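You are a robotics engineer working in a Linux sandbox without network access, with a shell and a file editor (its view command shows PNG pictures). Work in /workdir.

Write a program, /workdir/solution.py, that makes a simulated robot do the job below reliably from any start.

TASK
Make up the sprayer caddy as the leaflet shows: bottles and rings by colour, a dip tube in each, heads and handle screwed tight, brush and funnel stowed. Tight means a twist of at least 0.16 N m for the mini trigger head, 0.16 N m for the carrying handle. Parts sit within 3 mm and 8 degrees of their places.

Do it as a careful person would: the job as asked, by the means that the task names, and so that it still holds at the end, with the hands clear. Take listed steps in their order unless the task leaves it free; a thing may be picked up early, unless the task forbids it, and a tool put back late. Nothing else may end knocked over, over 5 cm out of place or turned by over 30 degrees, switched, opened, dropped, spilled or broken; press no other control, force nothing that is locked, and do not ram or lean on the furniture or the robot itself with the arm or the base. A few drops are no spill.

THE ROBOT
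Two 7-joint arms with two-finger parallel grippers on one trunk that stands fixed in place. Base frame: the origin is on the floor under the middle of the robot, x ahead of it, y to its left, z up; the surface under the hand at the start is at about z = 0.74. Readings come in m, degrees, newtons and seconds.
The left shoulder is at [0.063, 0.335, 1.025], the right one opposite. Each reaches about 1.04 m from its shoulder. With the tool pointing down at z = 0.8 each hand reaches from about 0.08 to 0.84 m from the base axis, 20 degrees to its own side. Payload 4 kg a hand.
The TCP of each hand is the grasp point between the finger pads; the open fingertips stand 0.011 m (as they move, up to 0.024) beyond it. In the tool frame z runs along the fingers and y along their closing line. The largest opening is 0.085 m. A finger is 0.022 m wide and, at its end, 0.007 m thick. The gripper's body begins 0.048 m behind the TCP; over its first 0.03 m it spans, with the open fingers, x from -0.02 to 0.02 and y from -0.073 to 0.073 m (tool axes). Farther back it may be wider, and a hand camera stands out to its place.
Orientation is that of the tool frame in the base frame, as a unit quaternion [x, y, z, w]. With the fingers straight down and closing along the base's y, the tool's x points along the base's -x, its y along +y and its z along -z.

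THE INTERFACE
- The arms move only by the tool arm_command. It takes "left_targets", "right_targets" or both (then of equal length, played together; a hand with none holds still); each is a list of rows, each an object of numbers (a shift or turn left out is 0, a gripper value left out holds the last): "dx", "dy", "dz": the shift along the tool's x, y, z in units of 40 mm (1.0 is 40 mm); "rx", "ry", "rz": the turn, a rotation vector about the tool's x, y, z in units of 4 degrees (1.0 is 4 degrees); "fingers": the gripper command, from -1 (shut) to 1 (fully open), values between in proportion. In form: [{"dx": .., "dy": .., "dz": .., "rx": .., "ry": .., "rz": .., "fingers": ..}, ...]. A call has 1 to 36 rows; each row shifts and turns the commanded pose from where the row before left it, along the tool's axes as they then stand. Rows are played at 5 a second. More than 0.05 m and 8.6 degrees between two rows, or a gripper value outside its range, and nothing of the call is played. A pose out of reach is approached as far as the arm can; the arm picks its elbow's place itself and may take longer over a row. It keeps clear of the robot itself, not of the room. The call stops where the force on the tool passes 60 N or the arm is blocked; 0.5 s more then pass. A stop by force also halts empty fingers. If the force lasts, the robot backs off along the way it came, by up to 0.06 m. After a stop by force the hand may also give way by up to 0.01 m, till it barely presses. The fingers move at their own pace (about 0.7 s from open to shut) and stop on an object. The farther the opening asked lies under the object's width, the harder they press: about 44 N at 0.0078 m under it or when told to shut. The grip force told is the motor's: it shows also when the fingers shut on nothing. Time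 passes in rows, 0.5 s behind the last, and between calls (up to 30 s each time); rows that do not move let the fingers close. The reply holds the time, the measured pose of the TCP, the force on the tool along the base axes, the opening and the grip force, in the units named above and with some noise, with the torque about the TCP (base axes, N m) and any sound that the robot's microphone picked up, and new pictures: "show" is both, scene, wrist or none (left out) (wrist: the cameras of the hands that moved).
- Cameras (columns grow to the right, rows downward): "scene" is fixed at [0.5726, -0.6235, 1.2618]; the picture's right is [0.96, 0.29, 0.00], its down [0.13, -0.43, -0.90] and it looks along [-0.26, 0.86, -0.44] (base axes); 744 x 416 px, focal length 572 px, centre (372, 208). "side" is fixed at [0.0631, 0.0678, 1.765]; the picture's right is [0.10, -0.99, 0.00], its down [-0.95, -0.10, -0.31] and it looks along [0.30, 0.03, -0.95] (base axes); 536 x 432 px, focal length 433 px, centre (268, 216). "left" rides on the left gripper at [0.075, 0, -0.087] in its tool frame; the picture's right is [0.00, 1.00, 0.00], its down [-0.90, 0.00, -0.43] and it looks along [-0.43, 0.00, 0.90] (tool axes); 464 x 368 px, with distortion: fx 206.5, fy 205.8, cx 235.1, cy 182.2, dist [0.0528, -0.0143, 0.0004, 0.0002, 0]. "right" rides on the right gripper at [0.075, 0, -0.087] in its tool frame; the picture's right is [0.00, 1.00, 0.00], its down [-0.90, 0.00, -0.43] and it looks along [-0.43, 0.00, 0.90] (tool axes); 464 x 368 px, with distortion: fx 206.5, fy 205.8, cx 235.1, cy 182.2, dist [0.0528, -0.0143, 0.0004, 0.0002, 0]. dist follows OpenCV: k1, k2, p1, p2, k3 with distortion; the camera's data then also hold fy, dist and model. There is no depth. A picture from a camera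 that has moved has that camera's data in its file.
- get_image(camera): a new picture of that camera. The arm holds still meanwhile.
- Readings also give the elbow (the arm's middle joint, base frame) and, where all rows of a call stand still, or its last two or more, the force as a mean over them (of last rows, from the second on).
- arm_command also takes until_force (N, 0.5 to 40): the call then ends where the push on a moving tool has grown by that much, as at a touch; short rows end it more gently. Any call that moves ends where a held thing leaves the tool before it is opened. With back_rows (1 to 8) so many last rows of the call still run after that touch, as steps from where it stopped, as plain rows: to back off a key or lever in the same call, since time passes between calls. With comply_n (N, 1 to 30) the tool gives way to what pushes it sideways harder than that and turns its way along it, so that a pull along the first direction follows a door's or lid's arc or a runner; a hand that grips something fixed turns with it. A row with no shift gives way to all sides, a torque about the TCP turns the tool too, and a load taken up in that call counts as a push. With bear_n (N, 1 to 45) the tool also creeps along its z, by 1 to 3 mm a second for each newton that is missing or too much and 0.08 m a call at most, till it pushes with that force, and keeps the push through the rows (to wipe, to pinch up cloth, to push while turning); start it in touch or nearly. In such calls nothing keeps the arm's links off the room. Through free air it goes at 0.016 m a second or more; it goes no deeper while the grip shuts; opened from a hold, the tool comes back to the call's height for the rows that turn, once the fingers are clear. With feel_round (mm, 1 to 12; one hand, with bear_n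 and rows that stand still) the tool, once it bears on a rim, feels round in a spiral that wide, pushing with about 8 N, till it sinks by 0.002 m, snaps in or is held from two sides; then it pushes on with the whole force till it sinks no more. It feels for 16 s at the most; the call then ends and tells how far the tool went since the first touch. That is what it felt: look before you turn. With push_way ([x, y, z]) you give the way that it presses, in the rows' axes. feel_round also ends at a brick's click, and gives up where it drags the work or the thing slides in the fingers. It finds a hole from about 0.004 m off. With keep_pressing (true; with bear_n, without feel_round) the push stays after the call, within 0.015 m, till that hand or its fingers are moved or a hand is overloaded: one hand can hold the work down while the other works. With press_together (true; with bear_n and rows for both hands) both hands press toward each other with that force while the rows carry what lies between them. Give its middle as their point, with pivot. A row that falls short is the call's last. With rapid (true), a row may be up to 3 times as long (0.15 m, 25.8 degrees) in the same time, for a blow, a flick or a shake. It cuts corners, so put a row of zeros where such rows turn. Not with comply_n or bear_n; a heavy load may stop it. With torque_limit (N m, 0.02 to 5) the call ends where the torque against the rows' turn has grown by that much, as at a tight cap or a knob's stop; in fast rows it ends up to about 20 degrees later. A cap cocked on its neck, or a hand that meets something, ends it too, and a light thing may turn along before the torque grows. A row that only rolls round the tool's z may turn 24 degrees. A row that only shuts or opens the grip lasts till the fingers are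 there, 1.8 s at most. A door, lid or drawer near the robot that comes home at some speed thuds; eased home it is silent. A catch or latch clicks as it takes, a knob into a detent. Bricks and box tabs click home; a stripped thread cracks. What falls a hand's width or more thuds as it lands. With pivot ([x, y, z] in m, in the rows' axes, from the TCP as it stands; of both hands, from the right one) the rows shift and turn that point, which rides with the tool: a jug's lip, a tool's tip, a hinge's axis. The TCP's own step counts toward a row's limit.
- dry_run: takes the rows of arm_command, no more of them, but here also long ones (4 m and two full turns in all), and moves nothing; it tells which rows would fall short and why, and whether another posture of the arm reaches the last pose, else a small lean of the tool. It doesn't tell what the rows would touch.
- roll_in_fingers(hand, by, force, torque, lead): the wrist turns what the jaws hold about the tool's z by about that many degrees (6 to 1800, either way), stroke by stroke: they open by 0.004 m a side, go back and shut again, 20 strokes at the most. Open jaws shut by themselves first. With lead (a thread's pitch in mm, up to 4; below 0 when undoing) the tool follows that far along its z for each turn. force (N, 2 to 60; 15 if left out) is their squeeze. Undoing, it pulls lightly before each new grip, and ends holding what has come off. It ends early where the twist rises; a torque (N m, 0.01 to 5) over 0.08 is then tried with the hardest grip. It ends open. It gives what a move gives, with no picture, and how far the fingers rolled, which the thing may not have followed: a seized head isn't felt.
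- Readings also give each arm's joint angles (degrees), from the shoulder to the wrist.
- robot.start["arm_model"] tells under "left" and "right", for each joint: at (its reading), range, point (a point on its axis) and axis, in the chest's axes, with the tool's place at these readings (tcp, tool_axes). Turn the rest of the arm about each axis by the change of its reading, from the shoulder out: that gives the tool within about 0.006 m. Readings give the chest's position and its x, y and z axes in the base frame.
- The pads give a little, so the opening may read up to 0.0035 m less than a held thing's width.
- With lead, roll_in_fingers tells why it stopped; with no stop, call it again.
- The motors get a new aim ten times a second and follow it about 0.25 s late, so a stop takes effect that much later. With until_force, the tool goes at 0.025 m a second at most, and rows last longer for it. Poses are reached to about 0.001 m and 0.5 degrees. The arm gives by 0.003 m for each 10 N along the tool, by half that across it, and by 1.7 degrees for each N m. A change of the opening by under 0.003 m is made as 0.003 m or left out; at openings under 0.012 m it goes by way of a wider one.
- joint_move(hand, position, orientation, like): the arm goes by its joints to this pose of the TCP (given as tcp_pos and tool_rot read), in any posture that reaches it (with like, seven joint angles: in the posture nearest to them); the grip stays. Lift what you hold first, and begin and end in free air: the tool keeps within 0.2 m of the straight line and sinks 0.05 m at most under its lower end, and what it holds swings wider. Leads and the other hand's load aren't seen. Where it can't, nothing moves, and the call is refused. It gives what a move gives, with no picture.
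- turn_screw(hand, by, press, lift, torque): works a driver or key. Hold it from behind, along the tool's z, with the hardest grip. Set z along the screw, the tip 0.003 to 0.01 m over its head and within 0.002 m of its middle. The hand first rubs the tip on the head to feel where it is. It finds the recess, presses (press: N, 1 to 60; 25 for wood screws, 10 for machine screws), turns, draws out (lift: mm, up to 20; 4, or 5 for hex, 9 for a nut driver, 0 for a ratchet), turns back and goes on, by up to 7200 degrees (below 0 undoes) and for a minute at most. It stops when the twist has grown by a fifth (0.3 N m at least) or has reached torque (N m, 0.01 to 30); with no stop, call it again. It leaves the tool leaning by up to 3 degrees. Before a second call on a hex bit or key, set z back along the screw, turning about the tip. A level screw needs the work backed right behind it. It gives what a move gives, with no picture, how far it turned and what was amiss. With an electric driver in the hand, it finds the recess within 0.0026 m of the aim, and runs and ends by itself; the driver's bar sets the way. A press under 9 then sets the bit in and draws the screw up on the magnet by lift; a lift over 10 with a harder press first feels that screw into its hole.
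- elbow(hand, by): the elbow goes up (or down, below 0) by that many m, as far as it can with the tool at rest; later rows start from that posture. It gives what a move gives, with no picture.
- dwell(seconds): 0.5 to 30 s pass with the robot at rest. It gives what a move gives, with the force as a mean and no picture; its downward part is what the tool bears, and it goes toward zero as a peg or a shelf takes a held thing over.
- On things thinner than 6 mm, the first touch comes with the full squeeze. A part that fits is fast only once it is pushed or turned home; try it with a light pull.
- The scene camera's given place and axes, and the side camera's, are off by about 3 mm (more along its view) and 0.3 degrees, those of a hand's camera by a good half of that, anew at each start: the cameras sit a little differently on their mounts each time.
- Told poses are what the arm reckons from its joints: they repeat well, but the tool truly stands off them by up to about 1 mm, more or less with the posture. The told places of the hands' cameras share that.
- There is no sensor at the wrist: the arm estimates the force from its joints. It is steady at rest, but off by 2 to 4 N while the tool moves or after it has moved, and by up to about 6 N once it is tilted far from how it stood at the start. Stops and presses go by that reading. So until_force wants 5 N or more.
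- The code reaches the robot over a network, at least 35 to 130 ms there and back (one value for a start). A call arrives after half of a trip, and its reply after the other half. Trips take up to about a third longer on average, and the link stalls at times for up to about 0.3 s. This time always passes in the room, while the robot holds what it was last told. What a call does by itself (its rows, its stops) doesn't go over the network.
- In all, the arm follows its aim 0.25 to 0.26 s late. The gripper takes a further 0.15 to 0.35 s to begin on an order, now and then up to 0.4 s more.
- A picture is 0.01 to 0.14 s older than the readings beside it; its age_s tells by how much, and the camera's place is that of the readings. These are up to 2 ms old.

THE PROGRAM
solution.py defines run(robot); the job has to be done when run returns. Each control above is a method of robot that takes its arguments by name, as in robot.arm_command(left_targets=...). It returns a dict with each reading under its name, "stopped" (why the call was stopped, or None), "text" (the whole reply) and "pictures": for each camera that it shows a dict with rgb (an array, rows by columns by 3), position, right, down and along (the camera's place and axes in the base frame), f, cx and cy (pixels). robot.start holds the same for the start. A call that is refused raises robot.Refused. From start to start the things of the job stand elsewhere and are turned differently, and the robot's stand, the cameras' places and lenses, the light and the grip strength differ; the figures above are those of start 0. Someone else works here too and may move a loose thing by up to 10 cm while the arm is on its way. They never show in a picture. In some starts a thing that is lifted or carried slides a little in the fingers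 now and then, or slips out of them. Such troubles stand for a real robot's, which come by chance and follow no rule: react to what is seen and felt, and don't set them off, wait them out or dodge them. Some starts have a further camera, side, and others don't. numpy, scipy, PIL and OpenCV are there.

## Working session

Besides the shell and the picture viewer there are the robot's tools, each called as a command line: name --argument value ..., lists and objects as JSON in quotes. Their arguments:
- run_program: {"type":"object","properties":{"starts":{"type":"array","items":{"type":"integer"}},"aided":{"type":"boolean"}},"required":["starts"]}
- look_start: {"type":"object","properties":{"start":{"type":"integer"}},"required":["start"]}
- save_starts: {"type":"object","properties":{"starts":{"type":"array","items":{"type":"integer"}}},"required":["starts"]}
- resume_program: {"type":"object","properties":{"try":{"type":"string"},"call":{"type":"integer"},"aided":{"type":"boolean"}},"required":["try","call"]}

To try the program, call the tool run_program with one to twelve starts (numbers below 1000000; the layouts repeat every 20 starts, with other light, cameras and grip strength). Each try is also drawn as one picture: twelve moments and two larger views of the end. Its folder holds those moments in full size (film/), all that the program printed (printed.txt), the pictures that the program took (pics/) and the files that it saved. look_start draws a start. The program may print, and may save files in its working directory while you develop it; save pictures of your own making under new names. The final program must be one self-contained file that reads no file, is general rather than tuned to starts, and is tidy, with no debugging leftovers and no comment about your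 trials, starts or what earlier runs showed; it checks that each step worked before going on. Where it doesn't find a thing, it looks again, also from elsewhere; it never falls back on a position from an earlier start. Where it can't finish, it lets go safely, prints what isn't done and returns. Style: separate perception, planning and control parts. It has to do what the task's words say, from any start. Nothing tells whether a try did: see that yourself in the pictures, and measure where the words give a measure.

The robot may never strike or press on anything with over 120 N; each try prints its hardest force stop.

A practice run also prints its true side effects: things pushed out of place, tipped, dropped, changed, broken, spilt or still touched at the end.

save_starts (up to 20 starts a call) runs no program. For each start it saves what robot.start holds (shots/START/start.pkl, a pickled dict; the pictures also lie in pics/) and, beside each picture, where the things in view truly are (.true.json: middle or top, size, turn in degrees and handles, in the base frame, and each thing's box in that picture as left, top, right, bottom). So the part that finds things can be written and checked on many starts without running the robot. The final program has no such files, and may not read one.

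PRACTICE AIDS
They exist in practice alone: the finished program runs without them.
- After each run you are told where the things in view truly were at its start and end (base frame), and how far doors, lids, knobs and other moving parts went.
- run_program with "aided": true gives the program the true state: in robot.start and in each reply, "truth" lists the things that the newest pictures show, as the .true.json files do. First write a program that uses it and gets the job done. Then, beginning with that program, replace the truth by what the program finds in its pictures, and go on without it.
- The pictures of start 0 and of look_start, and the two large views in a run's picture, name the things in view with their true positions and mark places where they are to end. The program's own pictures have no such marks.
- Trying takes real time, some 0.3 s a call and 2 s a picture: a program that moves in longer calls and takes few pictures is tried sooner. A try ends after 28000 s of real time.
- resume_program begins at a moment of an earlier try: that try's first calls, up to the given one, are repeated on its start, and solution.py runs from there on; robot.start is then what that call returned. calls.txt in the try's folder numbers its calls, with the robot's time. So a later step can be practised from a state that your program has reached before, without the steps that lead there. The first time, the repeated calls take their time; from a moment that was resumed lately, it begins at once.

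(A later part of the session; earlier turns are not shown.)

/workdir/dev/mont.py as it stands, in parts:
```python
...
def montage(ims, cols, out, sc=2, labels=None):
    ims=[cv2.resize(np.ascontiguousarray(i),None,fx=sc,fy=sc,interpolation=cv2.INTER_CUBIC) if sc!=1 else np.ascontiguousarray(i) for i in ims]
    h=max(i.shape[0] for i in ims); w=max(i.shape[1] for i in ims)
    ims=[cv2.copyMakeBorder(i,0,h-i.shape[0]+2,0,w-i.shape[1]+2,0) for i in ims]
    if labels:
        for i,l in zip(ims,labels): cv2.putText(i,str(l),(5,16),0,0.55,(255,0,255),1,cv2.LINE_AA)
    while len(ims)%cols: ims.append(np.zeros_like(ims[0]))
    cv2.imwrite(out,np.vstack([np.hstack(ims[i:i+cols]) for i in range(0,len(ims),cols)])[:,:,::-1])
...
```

```bash
cd /workdir; head -42 runs/006_start0/printed.txt | cut -c1-170; cat > /tmp/t4.py <<'EOF'
import sys; sys.path.insert(0,'dev')
exec(open('src/a_geometry.py').read())
from tri import *; from mont import montage
L=pickle.load(open('runs/006_start0/log.pkl','rb'))
ims=[L[i]['rgb'][40:200,155:315] for i in (0,1,2,4,6,7,8,9,10,11)]
montage(ims,5,'v/m.png',2.3,[L[i]['tag'] for i in (0,1,2,4,6,7,8,9,10,11)])
montage([L[i]['rgb'] for i in (12,13,15,16,17,18)],3,'v/a.png',1.3)
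EOF
python3 /tmp/t4.py
```

```text
right t 5.8 [ 0.3993 -0.0502  1.0515] err [-0.7 -0.2  1.5] 0.16 F [0.1, 1.0, 0.2] M [-0.04, -0.08, -0.13] w 0.0853 0.1
right t 8.2 [0.4178 0.0014 0.787 ] err [-0.4 -0.6  0.6] 0.39 F [-0.3, -1.6, -0.2] M [0.25, -0.07, 0.29] w 0.0853 0.1
pic 0 right lying
right t 11.7 [0.4837 0.0677 0.7877] err [-0.3 -0.1  1.3] 0.43 F [-0.2, -0.7, -1.1] M [0.21, -0.16, 0.11] w 0.0853 0.1
pic 1 right lying
right t 15.3 [ 0.4    -0.0502  1.0513] err [ 0.  -0.2  1.3] 0.47 F [0.5, -0.5, -0.2] M [0.07, 0.08, -0.03] w 0.0853 0.1
right t 17.9 [ 0.2268 -0.0217  0.7909] err [ 1.  -1.7  1.1] 0.12 F [-0.1, 0.2, -0.2] M [-0.02, 0.0, 0.08] w 0.0853 0.1
pic 2 right lying2
right t 20.6 [ 0.4001 -0.0498  1.0516] err [0.1 0.2 1.6] 0.38 F [0.1, 0.8, 0.8] M [0.15, -0.08, -0.05] w 0.0853 0.0
left t 32.0 [0.4206 0.1199 1.1005] err [ 0.6 -0.1  0.5] 0.21 F [-0.5, 3.1, -1.3] M [-0.16, 0.06, 0.0] w 0.0853 0.0
right t 34.8 [ 0.3933 -0.0157  1.0004] err [0.3 0.3 0.4] 0.14 F [0.7, -0.5, 0.1] M [0.12, 0.02, 0.13] w 0.0853 0.1
grip right 0.04 0.04 0.0 36.2
right t 38.0 [ 0.3934 -0.0168  0.8503] err [ 0.4 -0.8  0.9] 0.24 F [-0.1, 0.0, 0.7] M [0.06, 0.2, 0.08] w 0.04 0.1
pic 3 right before
right t 40.7 [ 0.3936 -0.0168  0.8098] err [ 0.6 -0.8  0.4] 0.24 F [0.0, -0.3, 1.0] M [0.24, -0.09, 0.22] w 0.04 0.0
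grip right 0.011 0.018 30.5 42.5
pic 4 right gripped
right t 44.6 [ 0.3937 -0.0166  1.0005] err [ 0.7 -0.6  0.5] 0.14 F [0.3, 0.3, 0.3] M [0.18, 0.05, -0.01] w 0.018 30.2
pic 5 right head own
right t 47.0 [0.4254 0.0967 1.1757] err [-0.4 -0.1  0.3] 0.3 F [0.8, 1.7, 0.4] M [-0.27, 0.23, 0.11] w 0.018 30.0
pic 6 left head 0
right t 49.3 [0.4253 0.0972 1.1758] err [-0.5  0.4  0.4] 0.27 F [0.9, 0.9, 0.9] M [-0.11, 0.07, 0.12] w 0.018 30.5
pic 7 left head -45
right t 51.6 [0.4258 0.097  1.1758] err [-0.   0.2  0.4] 0.29 F [2.0, 1.9, -0.1] M [-0.17, 0.45, 0.1] w 0.018 29.7
pic 8 left head -90
right t 53.9 [0.4259 0.0973 1.1758] err [0.1 0.5 0.4] 0.18 F [0.5, 1.9, 0.8] M [-0.31, 0.15, 0.25] w 0.018 30.1
pic 9 left head -135
right t 56.2 [0.4257 0.0968 1.1756] err [-0.1  0.   0.2] 0.1 F [0.6, 0.9, 0.2] M [-0.29, 0.14, 0.05] w 0.018 30.7
pic 10 left head -180
right t 58.9 [0.4308 0.0773 1.1616] err [0.1 0.1 0.3] 0.14 F [-1.3, 4.6, 0.4] M [-0.31, 0.12, 0.02] w 0.018 30.2
pic 11 left head under
right t 70.3 [ 0.4002 -0.0506  1.1011] err [ 0.2 -0.6  1.1] 0.51 F [0.3, 0.2, 0.5] M [0.22, 0.1, -0.2] w 0.018 30.3
right t 71.7 [ 0.3931 -0.016   1.051 ] err [0.1 0.  1. ] 0.16 F [0.1, 0.1, 0.8] M [0.16, 0.12, 0.16] w 0.018 30.2
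right t 73.5 [ 0.3924 -0.0175  0.9094] err [-0.6 -1.5  0. ] 0.32 F [0.3, 0.8, 0.3] M [0.02, 0.04, 0.13] w 0.018 29.6
right t 75.3 [ 0.3928 -0.017   0.8296] err [-0.2 -1.   0.2] 0.32 F [0.8, -0.4, 0.8] M [0.35, 0.17, 0.12] w 0.018 30.0
STOP stopped in row 2 (right hand): the force on the tool changed by as much as was asked; the commanded pose now lies on the row's line, as far along as the tool got
   | stopped in row 2 (right hand): the force on the tool changed by as much as was asked; the commanded pose now lies on the row's line, as far along as the tool got
right t 76.6 [ 0.3932 -0.0177  0.8235] err [ 0.2 -1.7 13.6] 0.32 F [0.0, 0.3, 1.0] M [0.03, -0.01, 0.08] w 0.018 30.0
grip right 0.04 0.04 0.0 78.0
right t 80.0 [ 0.3932 -0.0158  1.0003] err [0.2 0.2 0.3] 0.16 F [0.1, 0.8, 0.1] M [-0.05, 0.02, -0.06] w 0.04 0.0
right t 82.8 [ 0.4004 -0.2498  1.0999] err [ 0.4  0.2 -0.1] 0.4 F [-0.5, -0.8, 1.0] M [0.32, -0.02, 0.09] w 0.04 0.1
left t 87.1 [0.4212 0.3005 1.0516] err [1.2 0.5 1.6] 0.34 F [-0.1, 0.0, 0.4] M [-0.05, -0.19, 0.05] w 0.0853 0.1
```

View /workdir/v/m.png

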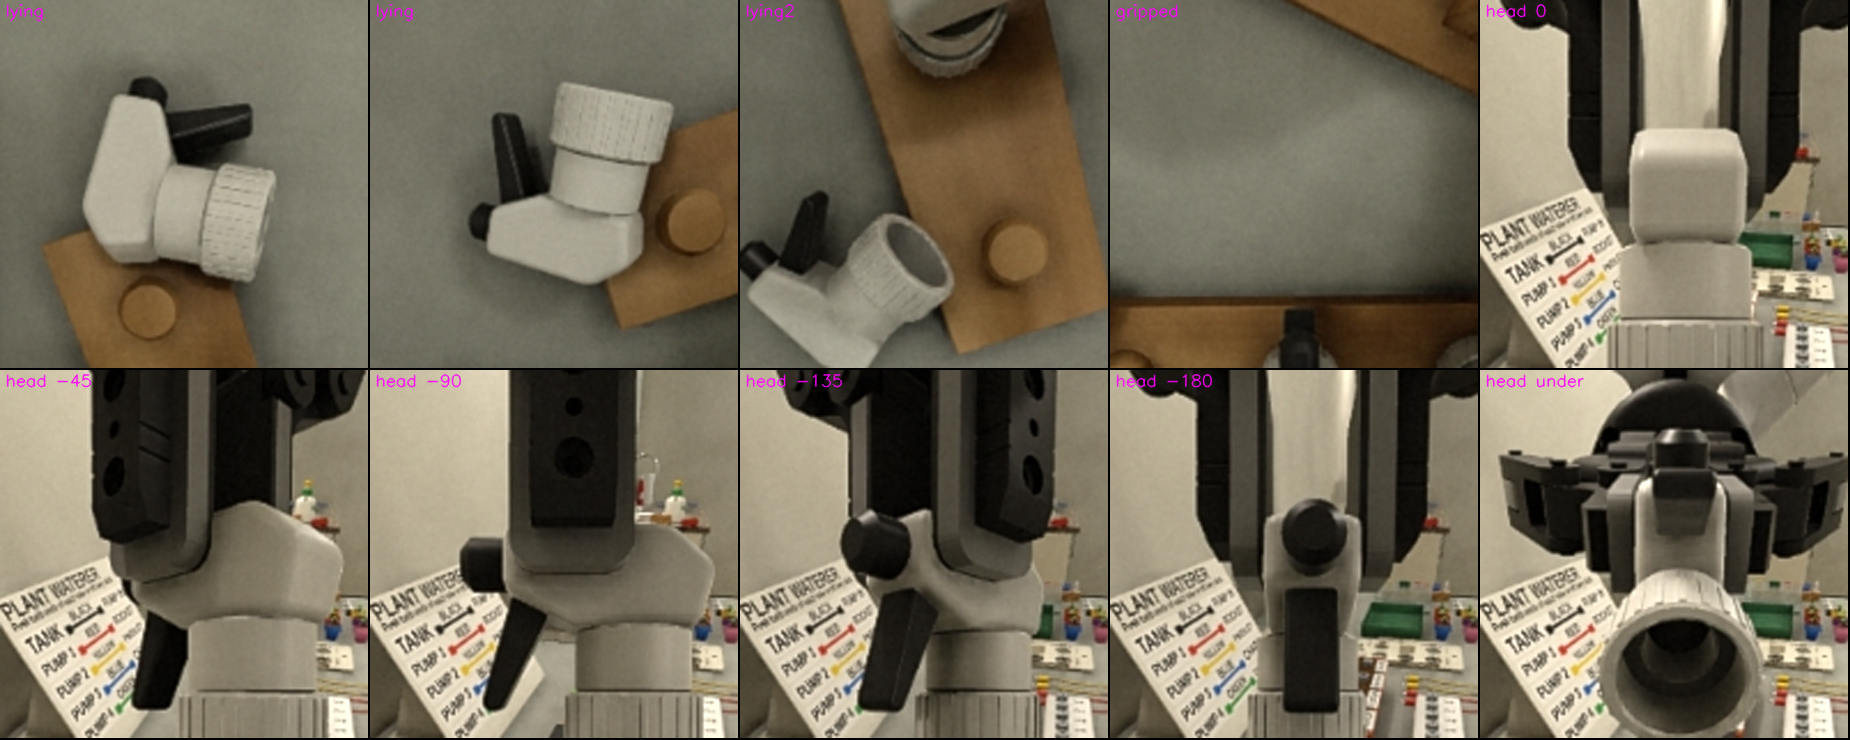

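View /workdir/v/a.png

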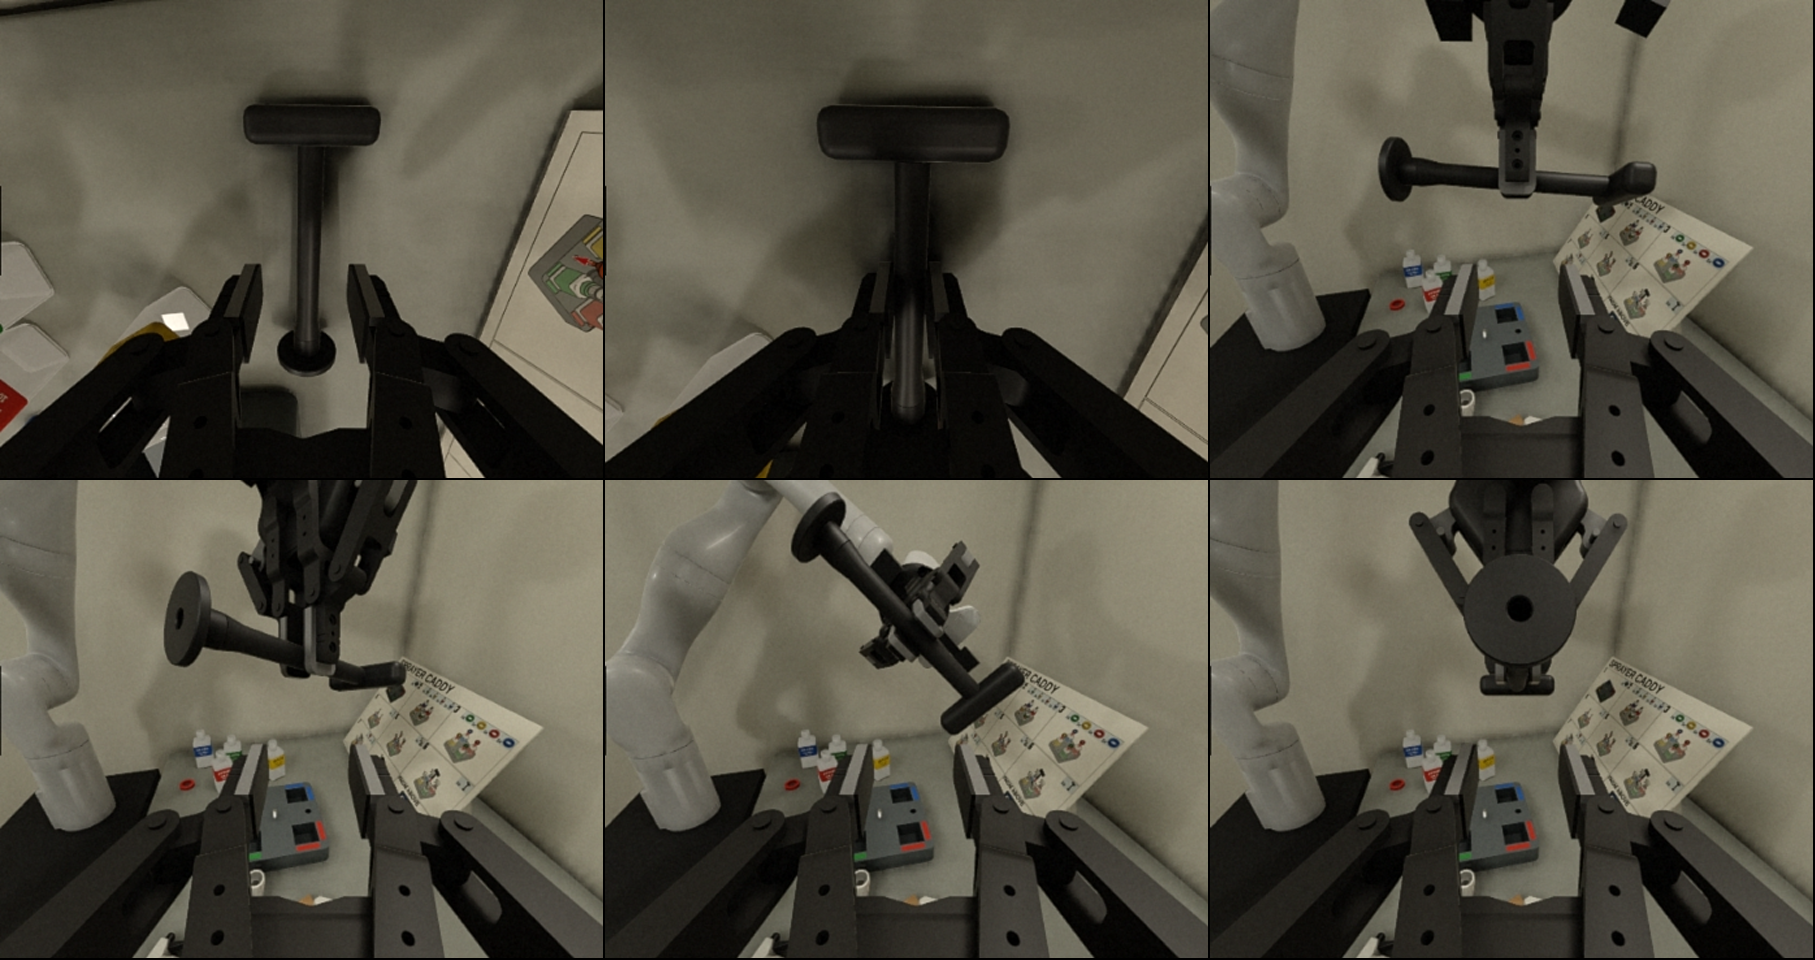

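```bash
cd /workdir; ls; ls src dev runs; cat src/a_geometry.py src/d_arm.py dev/xlib.py
```

```text
dev
pics
runs
shots
solution.py
src
start0
v
dev:
mont.py
tri.py
x1.py
x2.py
x3.py
x4.py
xlib.py

runs:
002_start3
003_start0
004_start0
005_start0
006_start0

src:
a_geometry.py
d_arm.py
"""Makes up the sprayer caddy: bottles, rings, dip tubes, trigger heads, handle, brush and funnel.

The file has these parts: geometry, part models, perception, planning, control and the job itself.
Lengths are in metres and angles in degrees, unless a name or a comment says otherwise.
"""
import itertools
from functools import lru_cache

import cv2
import numpy as np
from scipy.spatial import ConvexHull, cKDTree
from scipy.spatial.transform import Rotation

# ======================================================================================
# Geometry
# ======================================================================================

MM = 0.001
X, Y, Z = np.eye(3)
DOWN = np.diag([-1.0, 1.0, -1.0])      # fingers straight down, closing along the base's y


def unit(v):
    v = np.asarray(v, float)
    return v / np.maximum(np.linalg.norm(v, axis=-1, keepdims=True), 1e-12)


def turn(axis, degrees):
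    return Rotation.from_rotvec(unit(axis) * np.radians(degrees)).as_matrix()


def pose(position=(0, 0, 0), rotation=np.eye(3)):
    T = np.eye(4)
    T[:3, :3], T[:3, 3] = rotation, position
    return T


def invert(T):
    return pose(-T[:3, :3].T @ T[:3, 3], T[:3, :3].T)


def carry(T, points):
    return np.asarray(points) @ T[:3, :3].T + T[:3, 3]


def shifted(T, shift):
    return pose(T[:3, 3] + shift, T[:3, :3])


def turned(T, axis, degrees, centre):
    R = turn(axis, degrees)
    return pose(centre + R @ (T[:3, 3] - centre), R @ T[:3, :3])


def rotation_vector(R):
    return Rotation.from_matrix(R).as_rotvec()


def angle_between(a, b):
    return np.degrees(np.arccos(np.clip(np.sum(unit(a) * unit(b), axis=-1), -1, 1)))


def turn_between(A, B):
    return np.degrees(np.linalg.norm(rotation_vector(A[:3, :3].T @ B[:3, :3])))


def gap(A, B):
    return np.linalg.norm(A[:3, 3] - B[:3, 3])


def heading(v):
    return np.degrees(np.arctan2(v[1], v[0]))


def wrap(degrees, period=360):
    return (degrees + period / 2) % period - period / 2


def swing(a, b):
    """The shortest rotation that takes direction a to direction b."""
    axis = np.cross(a, b)
    if np.linalg.norm(axis) < 1e-9:
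        axis = np.cross(a, X if abs(unit(a)[0]) < 0.9 else Y)
    return turn(axis, angle_between(a, b))


def orthonormal(R):
    u, _, vt = np.linalg.svd(R)
    return u @ vt


def blend(A, B, share):
    spin = Rotation.from_rotvec(share * rotation_vector(A[:3, :3].T @ B[:3, :3])).as_matrix()
    return pose(A[:3, 3] + share * (B[:3, 3] - A[:3, 3]), A[:3, :3] @ spin)


# ======================================================================================
# Planning: the arms
# ======================================================================================

class Arm:
    """Kinematics of one arm. Joint angles are in degrees; all methods take batches."""

    # Working range of the joints: elbow up and wrist unflipped, so that postures connect smoothly.
    LOW = np.array([-150.0, -40.0, -100.0, 14.0, -155.0, 14.0, -166.0])
    HIGH = np.array([150.0, 95.0, 100.0, 138.0, 155.0, 110.0, 166.0])

    def __init__(self, model, start):
        chest = pose(start["chest position"], np.array(start["chest axes"]).T)
        self.zero = np.array(model["at"])
        self.points = carry(chest, model["point"])
        self.axes = unit(np.array(model["axis"]) @ chest[:3, :3].T)
        self.tool = chest @ pose(model["tcp"], orthonormal(np.array(model["tool_axes"]).T))
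        self.skews = np.array([np.cross(np.eye(3), axis) for axis in self.axes])
        self.shoulder = self.points[1]
        self.upper_arm = np.linalg.norm(self.points[3] - self.points[1])
        self.forearm = np.linalg.norm(self.points[5] - self.points[3])
        self.wrist_to_tcp = np.linalg.norm(self.tool[:3, 3] - self.points[5])

    def forward(self, q):
        """Tool poses, joint points and joint axes."""
        angles = np.radians(np.atleast_2d(q) - self.zero)
        n = len(angles)
        R, t = np.tile(np.eye(3), (n, 1, 1)), np.zeros((n, 3))
        points, axes = np.empty((n, 7, 3)), np.empty((n, 7, 3))
        sin, cos = np.sin(angles)[..., None, None], np.cos(angles)[..., None, None]
        for j, skew in enumerate(self.skews):
            points[:, j], axes[:, j] = R @ self.points[j] + t, R @ self.axes[j]
            R = R @ (np.eye(3) + sin[:, j] * skew + (1 - cos[:, j]) * (skew @ skew))
            t = points[:, j] - R @ self.points[j]
        T = np.tile(np.eye(4), (n, 1, 1))
        T[:, :3, :3], T[:, :3, 3] = R @ self.tool[:3, :3], R @ self.tool[:3, 3] + t
        return T, points, axes

    def _linearise(self, q, goals):
        T, points, axes = self.forward(q)
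        spin = Rotation.from_matrix(goals[:, :3, :3] @ T[:, :3, :3].transpose(0, 2, 1)).as_rotvec()
        error = np.hstack([goals[:, :3, 3] - T[:, :3, 3], 0.3 * spin])
        J = np.concatenate([np.cross(axes, T[:, None, :3, 3] - points), 0.3 * axes], axis=2)
        inverse = J @ np.linalg.inv(J.transpose(0, 2, 1) @ J + 1e-4 * np.eye(6))
        return error, J, inverse

    def _first_guess(self, goals):
        wrist = goals[:, :3, 3] - self.wrist_to_tcp * goals[:, :3, 2] - self.shoulder
        a, b = self.upper_arm, self.forearm
        span = np.clip(np.linalg.norm(wrist, axis=1), 0.2, 0.995 * (a + b))
        q = np.zeros((len(goals), 7))
        q[:, 0] = np.sign(self.axes[0, 2]) * np.degrees(np.arctan2(wrist[:, 1], wrist[:, 0]))
        q[:, 1] = angle_between(wrist, Z) - np.degrees(np.arccos((a * a + span ** 2 - b * b) / (2 * a * span)))
        q[:, 3] = 180 - np.degrees(np.arccos((a * a + b * b - span ** 2) / (2 * a * b)))
        q[:, 5] = 60
        for joint, column in ((4, 2), (5, 2), (6, 0)):
            T, _, axes = self.forward(q)
            axis, have, want = axes[:, joint], T[:, :3, column], goals[:, :3, column]
            along = np.sum(have * axis, 1) * np.sum(want * axis, 1)
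            q[:, joint] += np.degrees(np.arctan2(np.sum(np.cross(have, want) * axis, 1),
                                                 np.sum(have * want, 1) - along))
        return q

    def solve(self, goals):
        """A relaxed posture for each goal and its margin to the working range (negative: out of reach)."""
        goals = np.asarray(goals).reshape(-1, 4, 4)
        q = self._first_guess(goals)
        for step in range(16):
            error, J, inverse = self._linearise(q, goals)
            relax = np.zeros_like(q)
            if step < 13:
                relax[:, 2] = -0.15 * q[:, 2]
                relax += 1.2 * (np.maximum(self.LOW + 20 - q, 0) - np.maximum(q - self.HIGH + 20, 0))
                relax[:, 6] = 0
                relax = np.radians(np.clip(relax, -20, 20))
            wanted = error - np.einsum("nji,nj->ni", J, relax)
            q = q + np.clip(np.degrees(relax + np.einsum("nji,ni->nj", inverse, wanted)), -25, 25)
        q = wrap(q)
        missed = np.linalg.norm(self._linearise(q, goals)[0], axis=1) > 1 * MM
        return q, np.where(missed, -99.0, self.margin(q))

    def follow(self, q, path):
        """The postures that least joint motion gives along a path of tool poses; None if it falls short."""
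        postures, q = [], np.array([q], float)
        for goal in path:
            for _ in range(3):
                error, _, inverse = self._linearise(q, goal[None])
                q = q + np.degrees(inverse[0] @ error[0])
            if np.linalg.norm(error) > 4 * MM:
                return None
            postures.append(q[0])
        return np.array(postures)

    def margin(self, q):
        return np.minimum(q - self.LOW, self.HIGH - q).min(axis=-1)


import pickle, time, os
np.set_printoptions(precision=4,suppress=True,linewidth=160)
CAM=pose([0.075,0,-0.087],orthonormal(np.array([[0,1,0],[-0.903,0,-0.4297],[-0.4297,0,0.903]]).T))
def tip(w): return 0.011+np.sqrt(0.0575**2-(0.037-(0.0854-w)/2)**2)-0.044
def down(yaw): return turn(Z,yaw)@DOWN
OTHER={'left':'right','right':'left'}
class Ex:
    def __init__(s,robot):
        s.r=robot; s.last=robot.start; s.log=[]
        st=robot.start
        if 'arm_model' not in st: st=pickle.load(open('/workdir/shots/0/start.pkl','rb'))
        s.arm={h:Arm(st['arm_model'][h],st) for h in OTHER}
        if 'left_tcp_pos' not in s.last: s.last=robot.dwell(seconds=0.5)
        s.aim={h:s.T(h) for h in OTHER}
    def T(s,h): return pose(s.last[h+'_tcp_pos'],Rotation.from_quat(s.last[h+'_tool_rot']).as_matrix())
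    def q(s,h): return np.array(s.last[h+'_joint angles'])
    def rows(s,A,B,step=0.04,deg=8.):
        rv=rotation_vector(A[:3,:3].T@B[:3,:3]); d=B[:3,3]-A[:3,3]
        n=int(max(1,np.ceil(np.linalg.norm(d)/step),np.ceil(np.degrees(np.linalg.norm(rv))/deg)))
        out=[];R=A[:3,:3]
        for i in range(n):
            t=R.T@d/n/0.04; w=np.degrees(rv)/n/4
            out.append(dict(dx=float(t[0]),dy=float(t[1]),dz=float(t[2]),rx=float(w[0]),ry=float(w[1]),rz=float(w[2])))
            R=R@Rotation.from_rotvec(rv/n).as_matrix()
        return out
    def cmd(s,h,rows,**k):
        for i in range(0,len(rows),36):
            s.last=s.r.arm_command(**{h+'_targets':rows[i:i+36]},**k)
            if s.last['stopped']: print('STOP',s.last['stopped']); break
        s.extra()
        return s.last
    def extra(s):
        for l in s.last['text'].split('\n'):
            if not any(l.startswith(p) for p in('left_','right_','chest','time_s')) and 'joints allow' not in l: print('   |',l[:400])
    def rep(s,h,B=None):
        T=s.T(h); B=T if B is None else B
        print(h,'t',s.last['time_s'],T[:3,3],'err',((T[:3,3]-B[:3,3])*1000).round(1),turn_between(T,B).round(2),'F',s.last[h+'_force'],'M',s.last[h+'_torque'],'w',s.last[h+'_opening'],s.last[h+'_grasp_force'])
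    def move(s,h,B,step=0.04,deg=8.,still=2,**k):
        s.cmd(h,s.rows(s.aim[h],B,step,deg)+[{'dx':0.}]*still,**k); s.rep(h,B); s.aim[h]=s.T(h) if s.last['stopped'] or gap(s.T(h),B)>0.004 else B
        return s.last
    def go(s,h,B):
        q,m=s.arm[h].solve(B)
        if m[0]<-8: print('unreachable',h,q,m); return False
        A=s.aim[h]; q0=s.q(h)
        for long in (0,1,2):
            if long==0: path=[blend(A,B,k/12) for k in range(1,13)]
            else:
                roll=q[0][6]-q0[6]; roll*=1 if h=='left' else -1
                B0=B@pose(rotation=turn(Z,-roll))
                path=[blend(A,B0,k/24)@pose(rotation=turn(Z,roll*k/24)) for k in range(1,25)]
                if long==2:
                    F=s.arm[h].forward(q0+(q[0]-q0)*np.linspace(0,1,25)[1:,None])[0]; path=list(F[:-1])+[B]
            f=s.arm[h].follow(q0,path)
            if f is not None and s.arm[h].margin(f[3:]).min()>-6 and abs(f[-1]-q[0]).max()<60:
                if long==0: s.move(h,B); return True
                rows=[]
                for P in path: rows+=s.rows(A,P); A=P
                s.cmd(h,rows+[{'dx':0.}]*2); s.rep(h,B); s.aim[h]=s.T(h) if s.last['stopped'] or gap(s.T(h),B)>0.004 else B; return True
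        try:
            s.last=s.r.joint_move(hand=h,position=B[:3,3].tolist(),orientation=Rotation.from_matrix(B[:3,:3]).as_quat().tolist(),like=q[0].tolist())
        except s.r.Refused as e:
            print('refused',e); return False
        print('jm',q[0].round(),s.q(h)); s.rep(h,B); s.aim[h]=B; return True
    def grip(s,h,w):
        s.cmd(h,[dict(fingers=float(np.clip(w/0.085*2-1,-1,1)))])
        print('grip',h,w,s.last[h+'_opening'],s.last[h+'_grasp_force'],s.last['time_s'])
        return s.last[h+'_opening']
    def pic(s,c,tag=''):
        r=s.r.get_image(camera=c)
        p=dict(r['pictures'][c]); p['tag']=tag; p['cam']=c; p['truth']=r.get('truth'); p['state']={k:v for k,v in s.last.items() if k not in('pictures','truth')}
        s.log.append(p); print('pic',len(s.log)-1,c,tag)
        return r
    def save(s,n='log.pkl'): pickle.dump(s.log,open(n,'wb'))
```

```bash
cd /workdir; cat dev/x4.py dev/tri.py dev/mont.py; cat shots/0/pics/000_scene.true.json | head -c 3000
```

```text
def run(robot):
    x=Ex(robot)
    try: main(x,robot)
    finally: x.save()
def main(x,robot):
    def station(h):
        sg=1 if h=='left' else -1
        zt=unit([0.25,-sg,0]); xt=Z; R=np.array([xt,np.cross(zt,xt),zt]).T
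        T=pose([0.42,sg*0.12,1.10],R); x.go(h,T); return T@CAM
    def show(h,C,d,below,tag,rolls=(0,90,180),bottom=True,own=True):
        o=OTHER[h]
        if own: x.pic(h,tag+' own')
        for roll in rolls:
            zt=C[:3,1]; yt=C[:3,0]; R=np.array([np.cross(yt,zt),yt,zt]).T@turn(Z,roll)
            p=carry(C,[0,-0.2*d,d])-below*zt
            if x.go(h,pose(p,R)): x.pic(o,f'{tag} {roll}')
        if bottom:
            R=turn(C[:3,0],60*np.sign(np.cross(C[:3,1],-C[:3,2])@C[:3,0]))@R
            if x.go(h,pose(carry(C,[0,-0.3*d,d])-below*R[:,2],R)): x.pic(o,f'{tag} under')
    def pick(h,p,ztip,yaw,w,wopen):
        T=pose([p[0],p[1],ztip+tip(w)],down(yaw)); H=T.copy(); H[2,3]=1.0
        x.go(h,H); x.grip(h,wopen); x.move(h,shifted(T,0.04*Z)); x.pic(h,'before'); x.move(h,T,step=0.015,until_force=15)
        x.grip(h,w-0.008); x.pic(h,'gripped'); x.move(h,H); return T,H
    def back(h,T,H,wopen):
        x.go(h,shifted(H,[0,0,0.05])); x.move(h,shifted(T,0.1*Z)); x.move(h,shifted(T,0.02*Z),step=0.02); x.move(h,shifted(T,0.0005*Z),step=0.015,until_force=8); x.grip(h,wopen); x.move(h,H)

    def look(h,target,dist,az,el,tag,roll=0):
        d=turn(Z,az)@np.array([np.cos(np.radians(el)),0,-np.sin(np.radians(el))])
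        right=turn(Z,az)@-Y; dn=np.cross(d,right)
        C=pose(np.array(target)-dist*d,np.array([right,dn,d]).T@turn(Z,roll)@turn(X,-18))
        if x.go(h,C@invert(CAM)): x.pic(h,tag)
    x.go('right',pose([0.40,-0.05,1.05],down(180)))
    for az in (0,-90):
        look('right',[0.484,0.002,0.758],0.13,az,85,'lying')
    x.go('right',pose([0.40,-0.05,1.05],down(180)))
    look('right',[0.29,-0.02,0.758],0.13,0,88,'lying2')
    x.go('right',pose([0.40,-0.05,1.05],down(180)))
    C=station('left')
    T,H=pick('right',[0.393,-0.016],0.785,108,0.019,0.04); show('right',C,0.10,0.028,'head',rolls=(0,-45,-90,-135,-180)); 
    x.go('right',pose([0.40,-0.05,1.1],down(108)))
    back('right',T,H,0.04)
    x.go('right',pose([0.40,-0.25,1.1],down(180)))
    x.go('left',pose([0.42,0.3,1.05],down(180)))
    C=station('right')
    T,H=pick('left',[0.551,0.41],0.743,263,0.014,0.04)
    x.go('left',pose([0.45,0.3,1.1],down(265)))
    show('left',C,0.17,0.015,'handle',rolls=(90,45),bottom=True)
    zt=C[:3,1]; yt=C[:3,0]; R=np.array([np.cross(yt,zt),yt,zt]).T
    x.go('left',pose(carry(C,[0,-0.03,0.17])-0.015*zt,R)); x.pic('right','handle end')
"""bundle adjustment of the hand cameras from feature matches (development only)"""
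import pickle, sys, cv2, numpy as np
from scipy.spatial.transform import Rotation as Rot
from scipy.optimize import least_squares
def camT(p):
    R=np.array([p['right'],p['down'],p['along']]).T; u,_,vt=np.linalg.svd(R); return u@vt, np.array(p['position'])
def proj(p,X,off=np.zeros(6)):
    R,c=camT(p); c=c+R@off[:3]; R=R@Rot.from_rotvec(off[3:]).as_matrix()
    Y=(X-c)@R; x=Y[...,0]/Y[...,2]; y=Y[...,1]/Y[...,2]
    if 'dist' in p:
        k1,k2,p1,p2,_=p['dist']; r2=x*x+y*y; s=1+k1*r2+k2*r2*r2
        x,y=x*s+2*p1*x*y+p2*(r2+2*x*x), y*s+p1*(r2+2*y*y)+2*p2*x*y
    return np.stack([x*p['f']+p['cx'],y*p.get('fy',p['f'])+p['cy']],-1)
def rect(p,T,xr,yr,res,off=np.zeros(6)):
    xs=np.arange(xr[0],xr[1],res); ys=np.arange(yr[1],yr[0],-res)
    X,Y=np.meshgrid(xs,ys); P=np.stack([X,Y,0*X],-1)@T[:3,:3].T+T[:3,3]
    uv=proj(p,P,off).astype(np.float32)
    return cv2.remap(p['rgb'],uv[...,0],uv[...,1],cv2.INTER_CUBIC)
def grid(im,xr,yr,res,step=0.01):
    im=np.ascontiguousarray(im); ov=im.copy()
    for x in np.arange(np.ceil(xr[0]/step)*step,xr[1],step):
        u=int(round((x-xr[0])/res)); cv2.line(ov,(u,0),(u,im.shape[0]),(0,255,255),1); cv2.putText(im,str(int(round(x*1000))),(u+1,10),0,0.35,(255,255,0),1)
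    for y in np.arange(np.ceil(yr[0]/step)*step,yr[1],step):
        v=int(round((yr[1]-y)/res)); cv2.line(ov,(0,v),(im.shape[1],v),(0,255,255),1); cv2.putText(im,str(int(round(y*1000))),(0,v-2),0,0.35,(255,255,0),1)
    return cv2.addWeighted(im,0.8,ov,0.2,0)
import sys, pickle, cv2, numpy as np
def montage(ims, cols, out, sc=2, labels=None):
    ims=[cv2.resize(np.ascontiguousarray(i),None,fx=sc,fy=sc,interpolation=cv2.INTER_CUBIC) if sc!=1 else np.ascontiguousarray(i) for i in ims]
    h=max(i.shape[0] for i in ims); w=max(i.shape[1] for i in ims)
    ims=[cv2.copyMakeBorder(i,0,h-i.shape[0]+2,0,w-i.shape[1]+2,0) for i in ims]
    if labels:
        for i,l in zip(ims,labels): cv2.putText(i,str(l),(5,16),0,0.55,(255,0,255),1,cv2.LINE_AA)
    while len(ims)%cols: ims.append(np.zeros_like(ims[0]))
    cv2.imwrite(out,np.vstack([np.hstack(ims[i:i+cols]) for i in range(0,len(ims),cols)])[:,:,::-1])
if __name__=='__main__':
    L=pickle.load(open(sys.argv[1],'rb')); idx=eval(sys.argv[2]); 
    montage([L[i]['rgb'] for i in idx],int(sys.argv[3]),'/workdir/v/m.png',float(sys.argv[4]),[f"{i} {L[i]['tag']}" for i in idx])
{"time_s": 0.0, "things": [{"name": "sprayer caddy", "centre": [0.434, 0.188, 0.765], "size": [0.176, 0.176, 0.05], "yaw": -93.0, "tilt": 0, "foot_top_z": [0.74, 0.79], "box": [363, 220, 489, 305]}, {"name": "blue square bottle", "centre": [0.281, 0.458, 0.79], "size": [0.042, 0.042, 0.101], "yaw": 3.0, "tilt": 0, "foot_top_z": [0.74, 0.841], "box": [372, 146, 395, 195]}, {"name": "blue neck ring", "centre": [0.299, 0.25, 0.744], "size": [0.033, 0.033, 0.009], "yaw": 65.0, "tilt": 0, "foot_top_z": [0.74, 0.749], "box": [353, 230, 371, 243]}, {"name": "dip tube", "centre": [0.505, -0.152, 0.799], "size": [0.02, 0.02, 0.098], "yaw": 85.0, "tilt": 0, "foot_top_z":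 [0.75, 0.848], "box": [424, 354, 442, 415]}, {"name": "red square bottle", "centre": [0.335, 0.344, 0.79], "size": [0.042, 0.042, 0.101], "yaw": -74.0, "tilt": 0, "foot_top_z": [0.74, 0.841], "box": [383, 170, 406, 223]}, {"name": "red neck ring", "centre": [0.246, 0.369, 0.744], "size": [0.033, 0.033, 0.009], "yaw": 121.0, "tilt": 0, "foot_top_z": [0.74, 0.749], "box": [347, 200, 363, 211]}, {"name": "dip tube", "centre": [0.469, -0.149, 0.799], "size": [0.02, 0.02, 0.098], "yaw": 85.0, "tilt": 0, "foot_top_z": [0.75, 0.848], "box": [392, 346, 410, 416]}, {"name": "yellow square bottle", "centre": [0.456, 0.36, 0.79], "size": [0.042, 0.042, 0.101], "yaw": -153.0, "tilt": 0, "foot_top_z": [0.74, 0.841], "box": [444, 174, 473, 229]}, {"name": "yellow neck ring", "centre": [0.251, 0.103, 0.744], "size": [0.033, 0.033, 0.009], "yaw": 88.0, "tilt": 0, "foot_top_z": [0.74, 0.749], "box": [297, 266, 318, 282]}, {"name": "dip tube", "centre": [0.433, -0.146, 0.799], "size": [0.02, 0.02, 0.098], "yaw": 85.0, "tilt": 0, "foot_top_z": [0.75, 0.848], "box": [362, 338, 380, 408]}, {"name": "green square bottle", "centre": [0.358, 0.409, 0.79], "size": [0.042, 0.042, 0.101], "yaw": 90.0, "tilt": 0, "foot_top_z": [0.74, 0.841], "box": [402, 160, 426, 211]}, {"name": "green neck ring", "centre": [0.249, 0.161, 0.744], "size": [0.033, 0.033, 0.009], "yaw": 91.0, "tilt": 0, "foot_top_z": [0.74, 0.749], "box": [310, 249, 329, 263]}, {"name": "dip tube", "centre": [0.397, -0.143, 0.799], "size": [0.02, 0.02, 0.098], "yaw": 85.0, "tilt": 0, "foot_top_z": [0.75, 0.848], "box": [333, 330, 350, 399]}, {"name": "neck brush", "centre": [0.357, -0.14, 0.798], "size": [0.015, 0.015, 0.1], "yaw": 85.0, "tilt": 0, "foot_top_z": [0.748, 0.848], "box": [302, 321, 317, 381]}, {"name": "mini funnel", "centre":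 [0.307, -0.136, 0.78], "size": [0.044, 0.042, 0.064], "yaw": 85.0, "tilt": 0, "foot_top_z": [0.748, 0.812], "box": [255, 327, 292, 369]}, {"name": "mini trigger head", "centre": [0.484, 0.002, 0.758], "size": [0.05, 0.027, 0.046], "yaw": 165.0, "tilt": 103, "foot_top_z": [0.732, 0.785], "box": [416, 313, 457, 347]}]}
```

```bash
cd /workdir; python3 dev/mont.py runs/006_start0/log.pkl "[0,1,2,6,7,8,9,10,11]" 3 1.2
```

```text
(no output)
```

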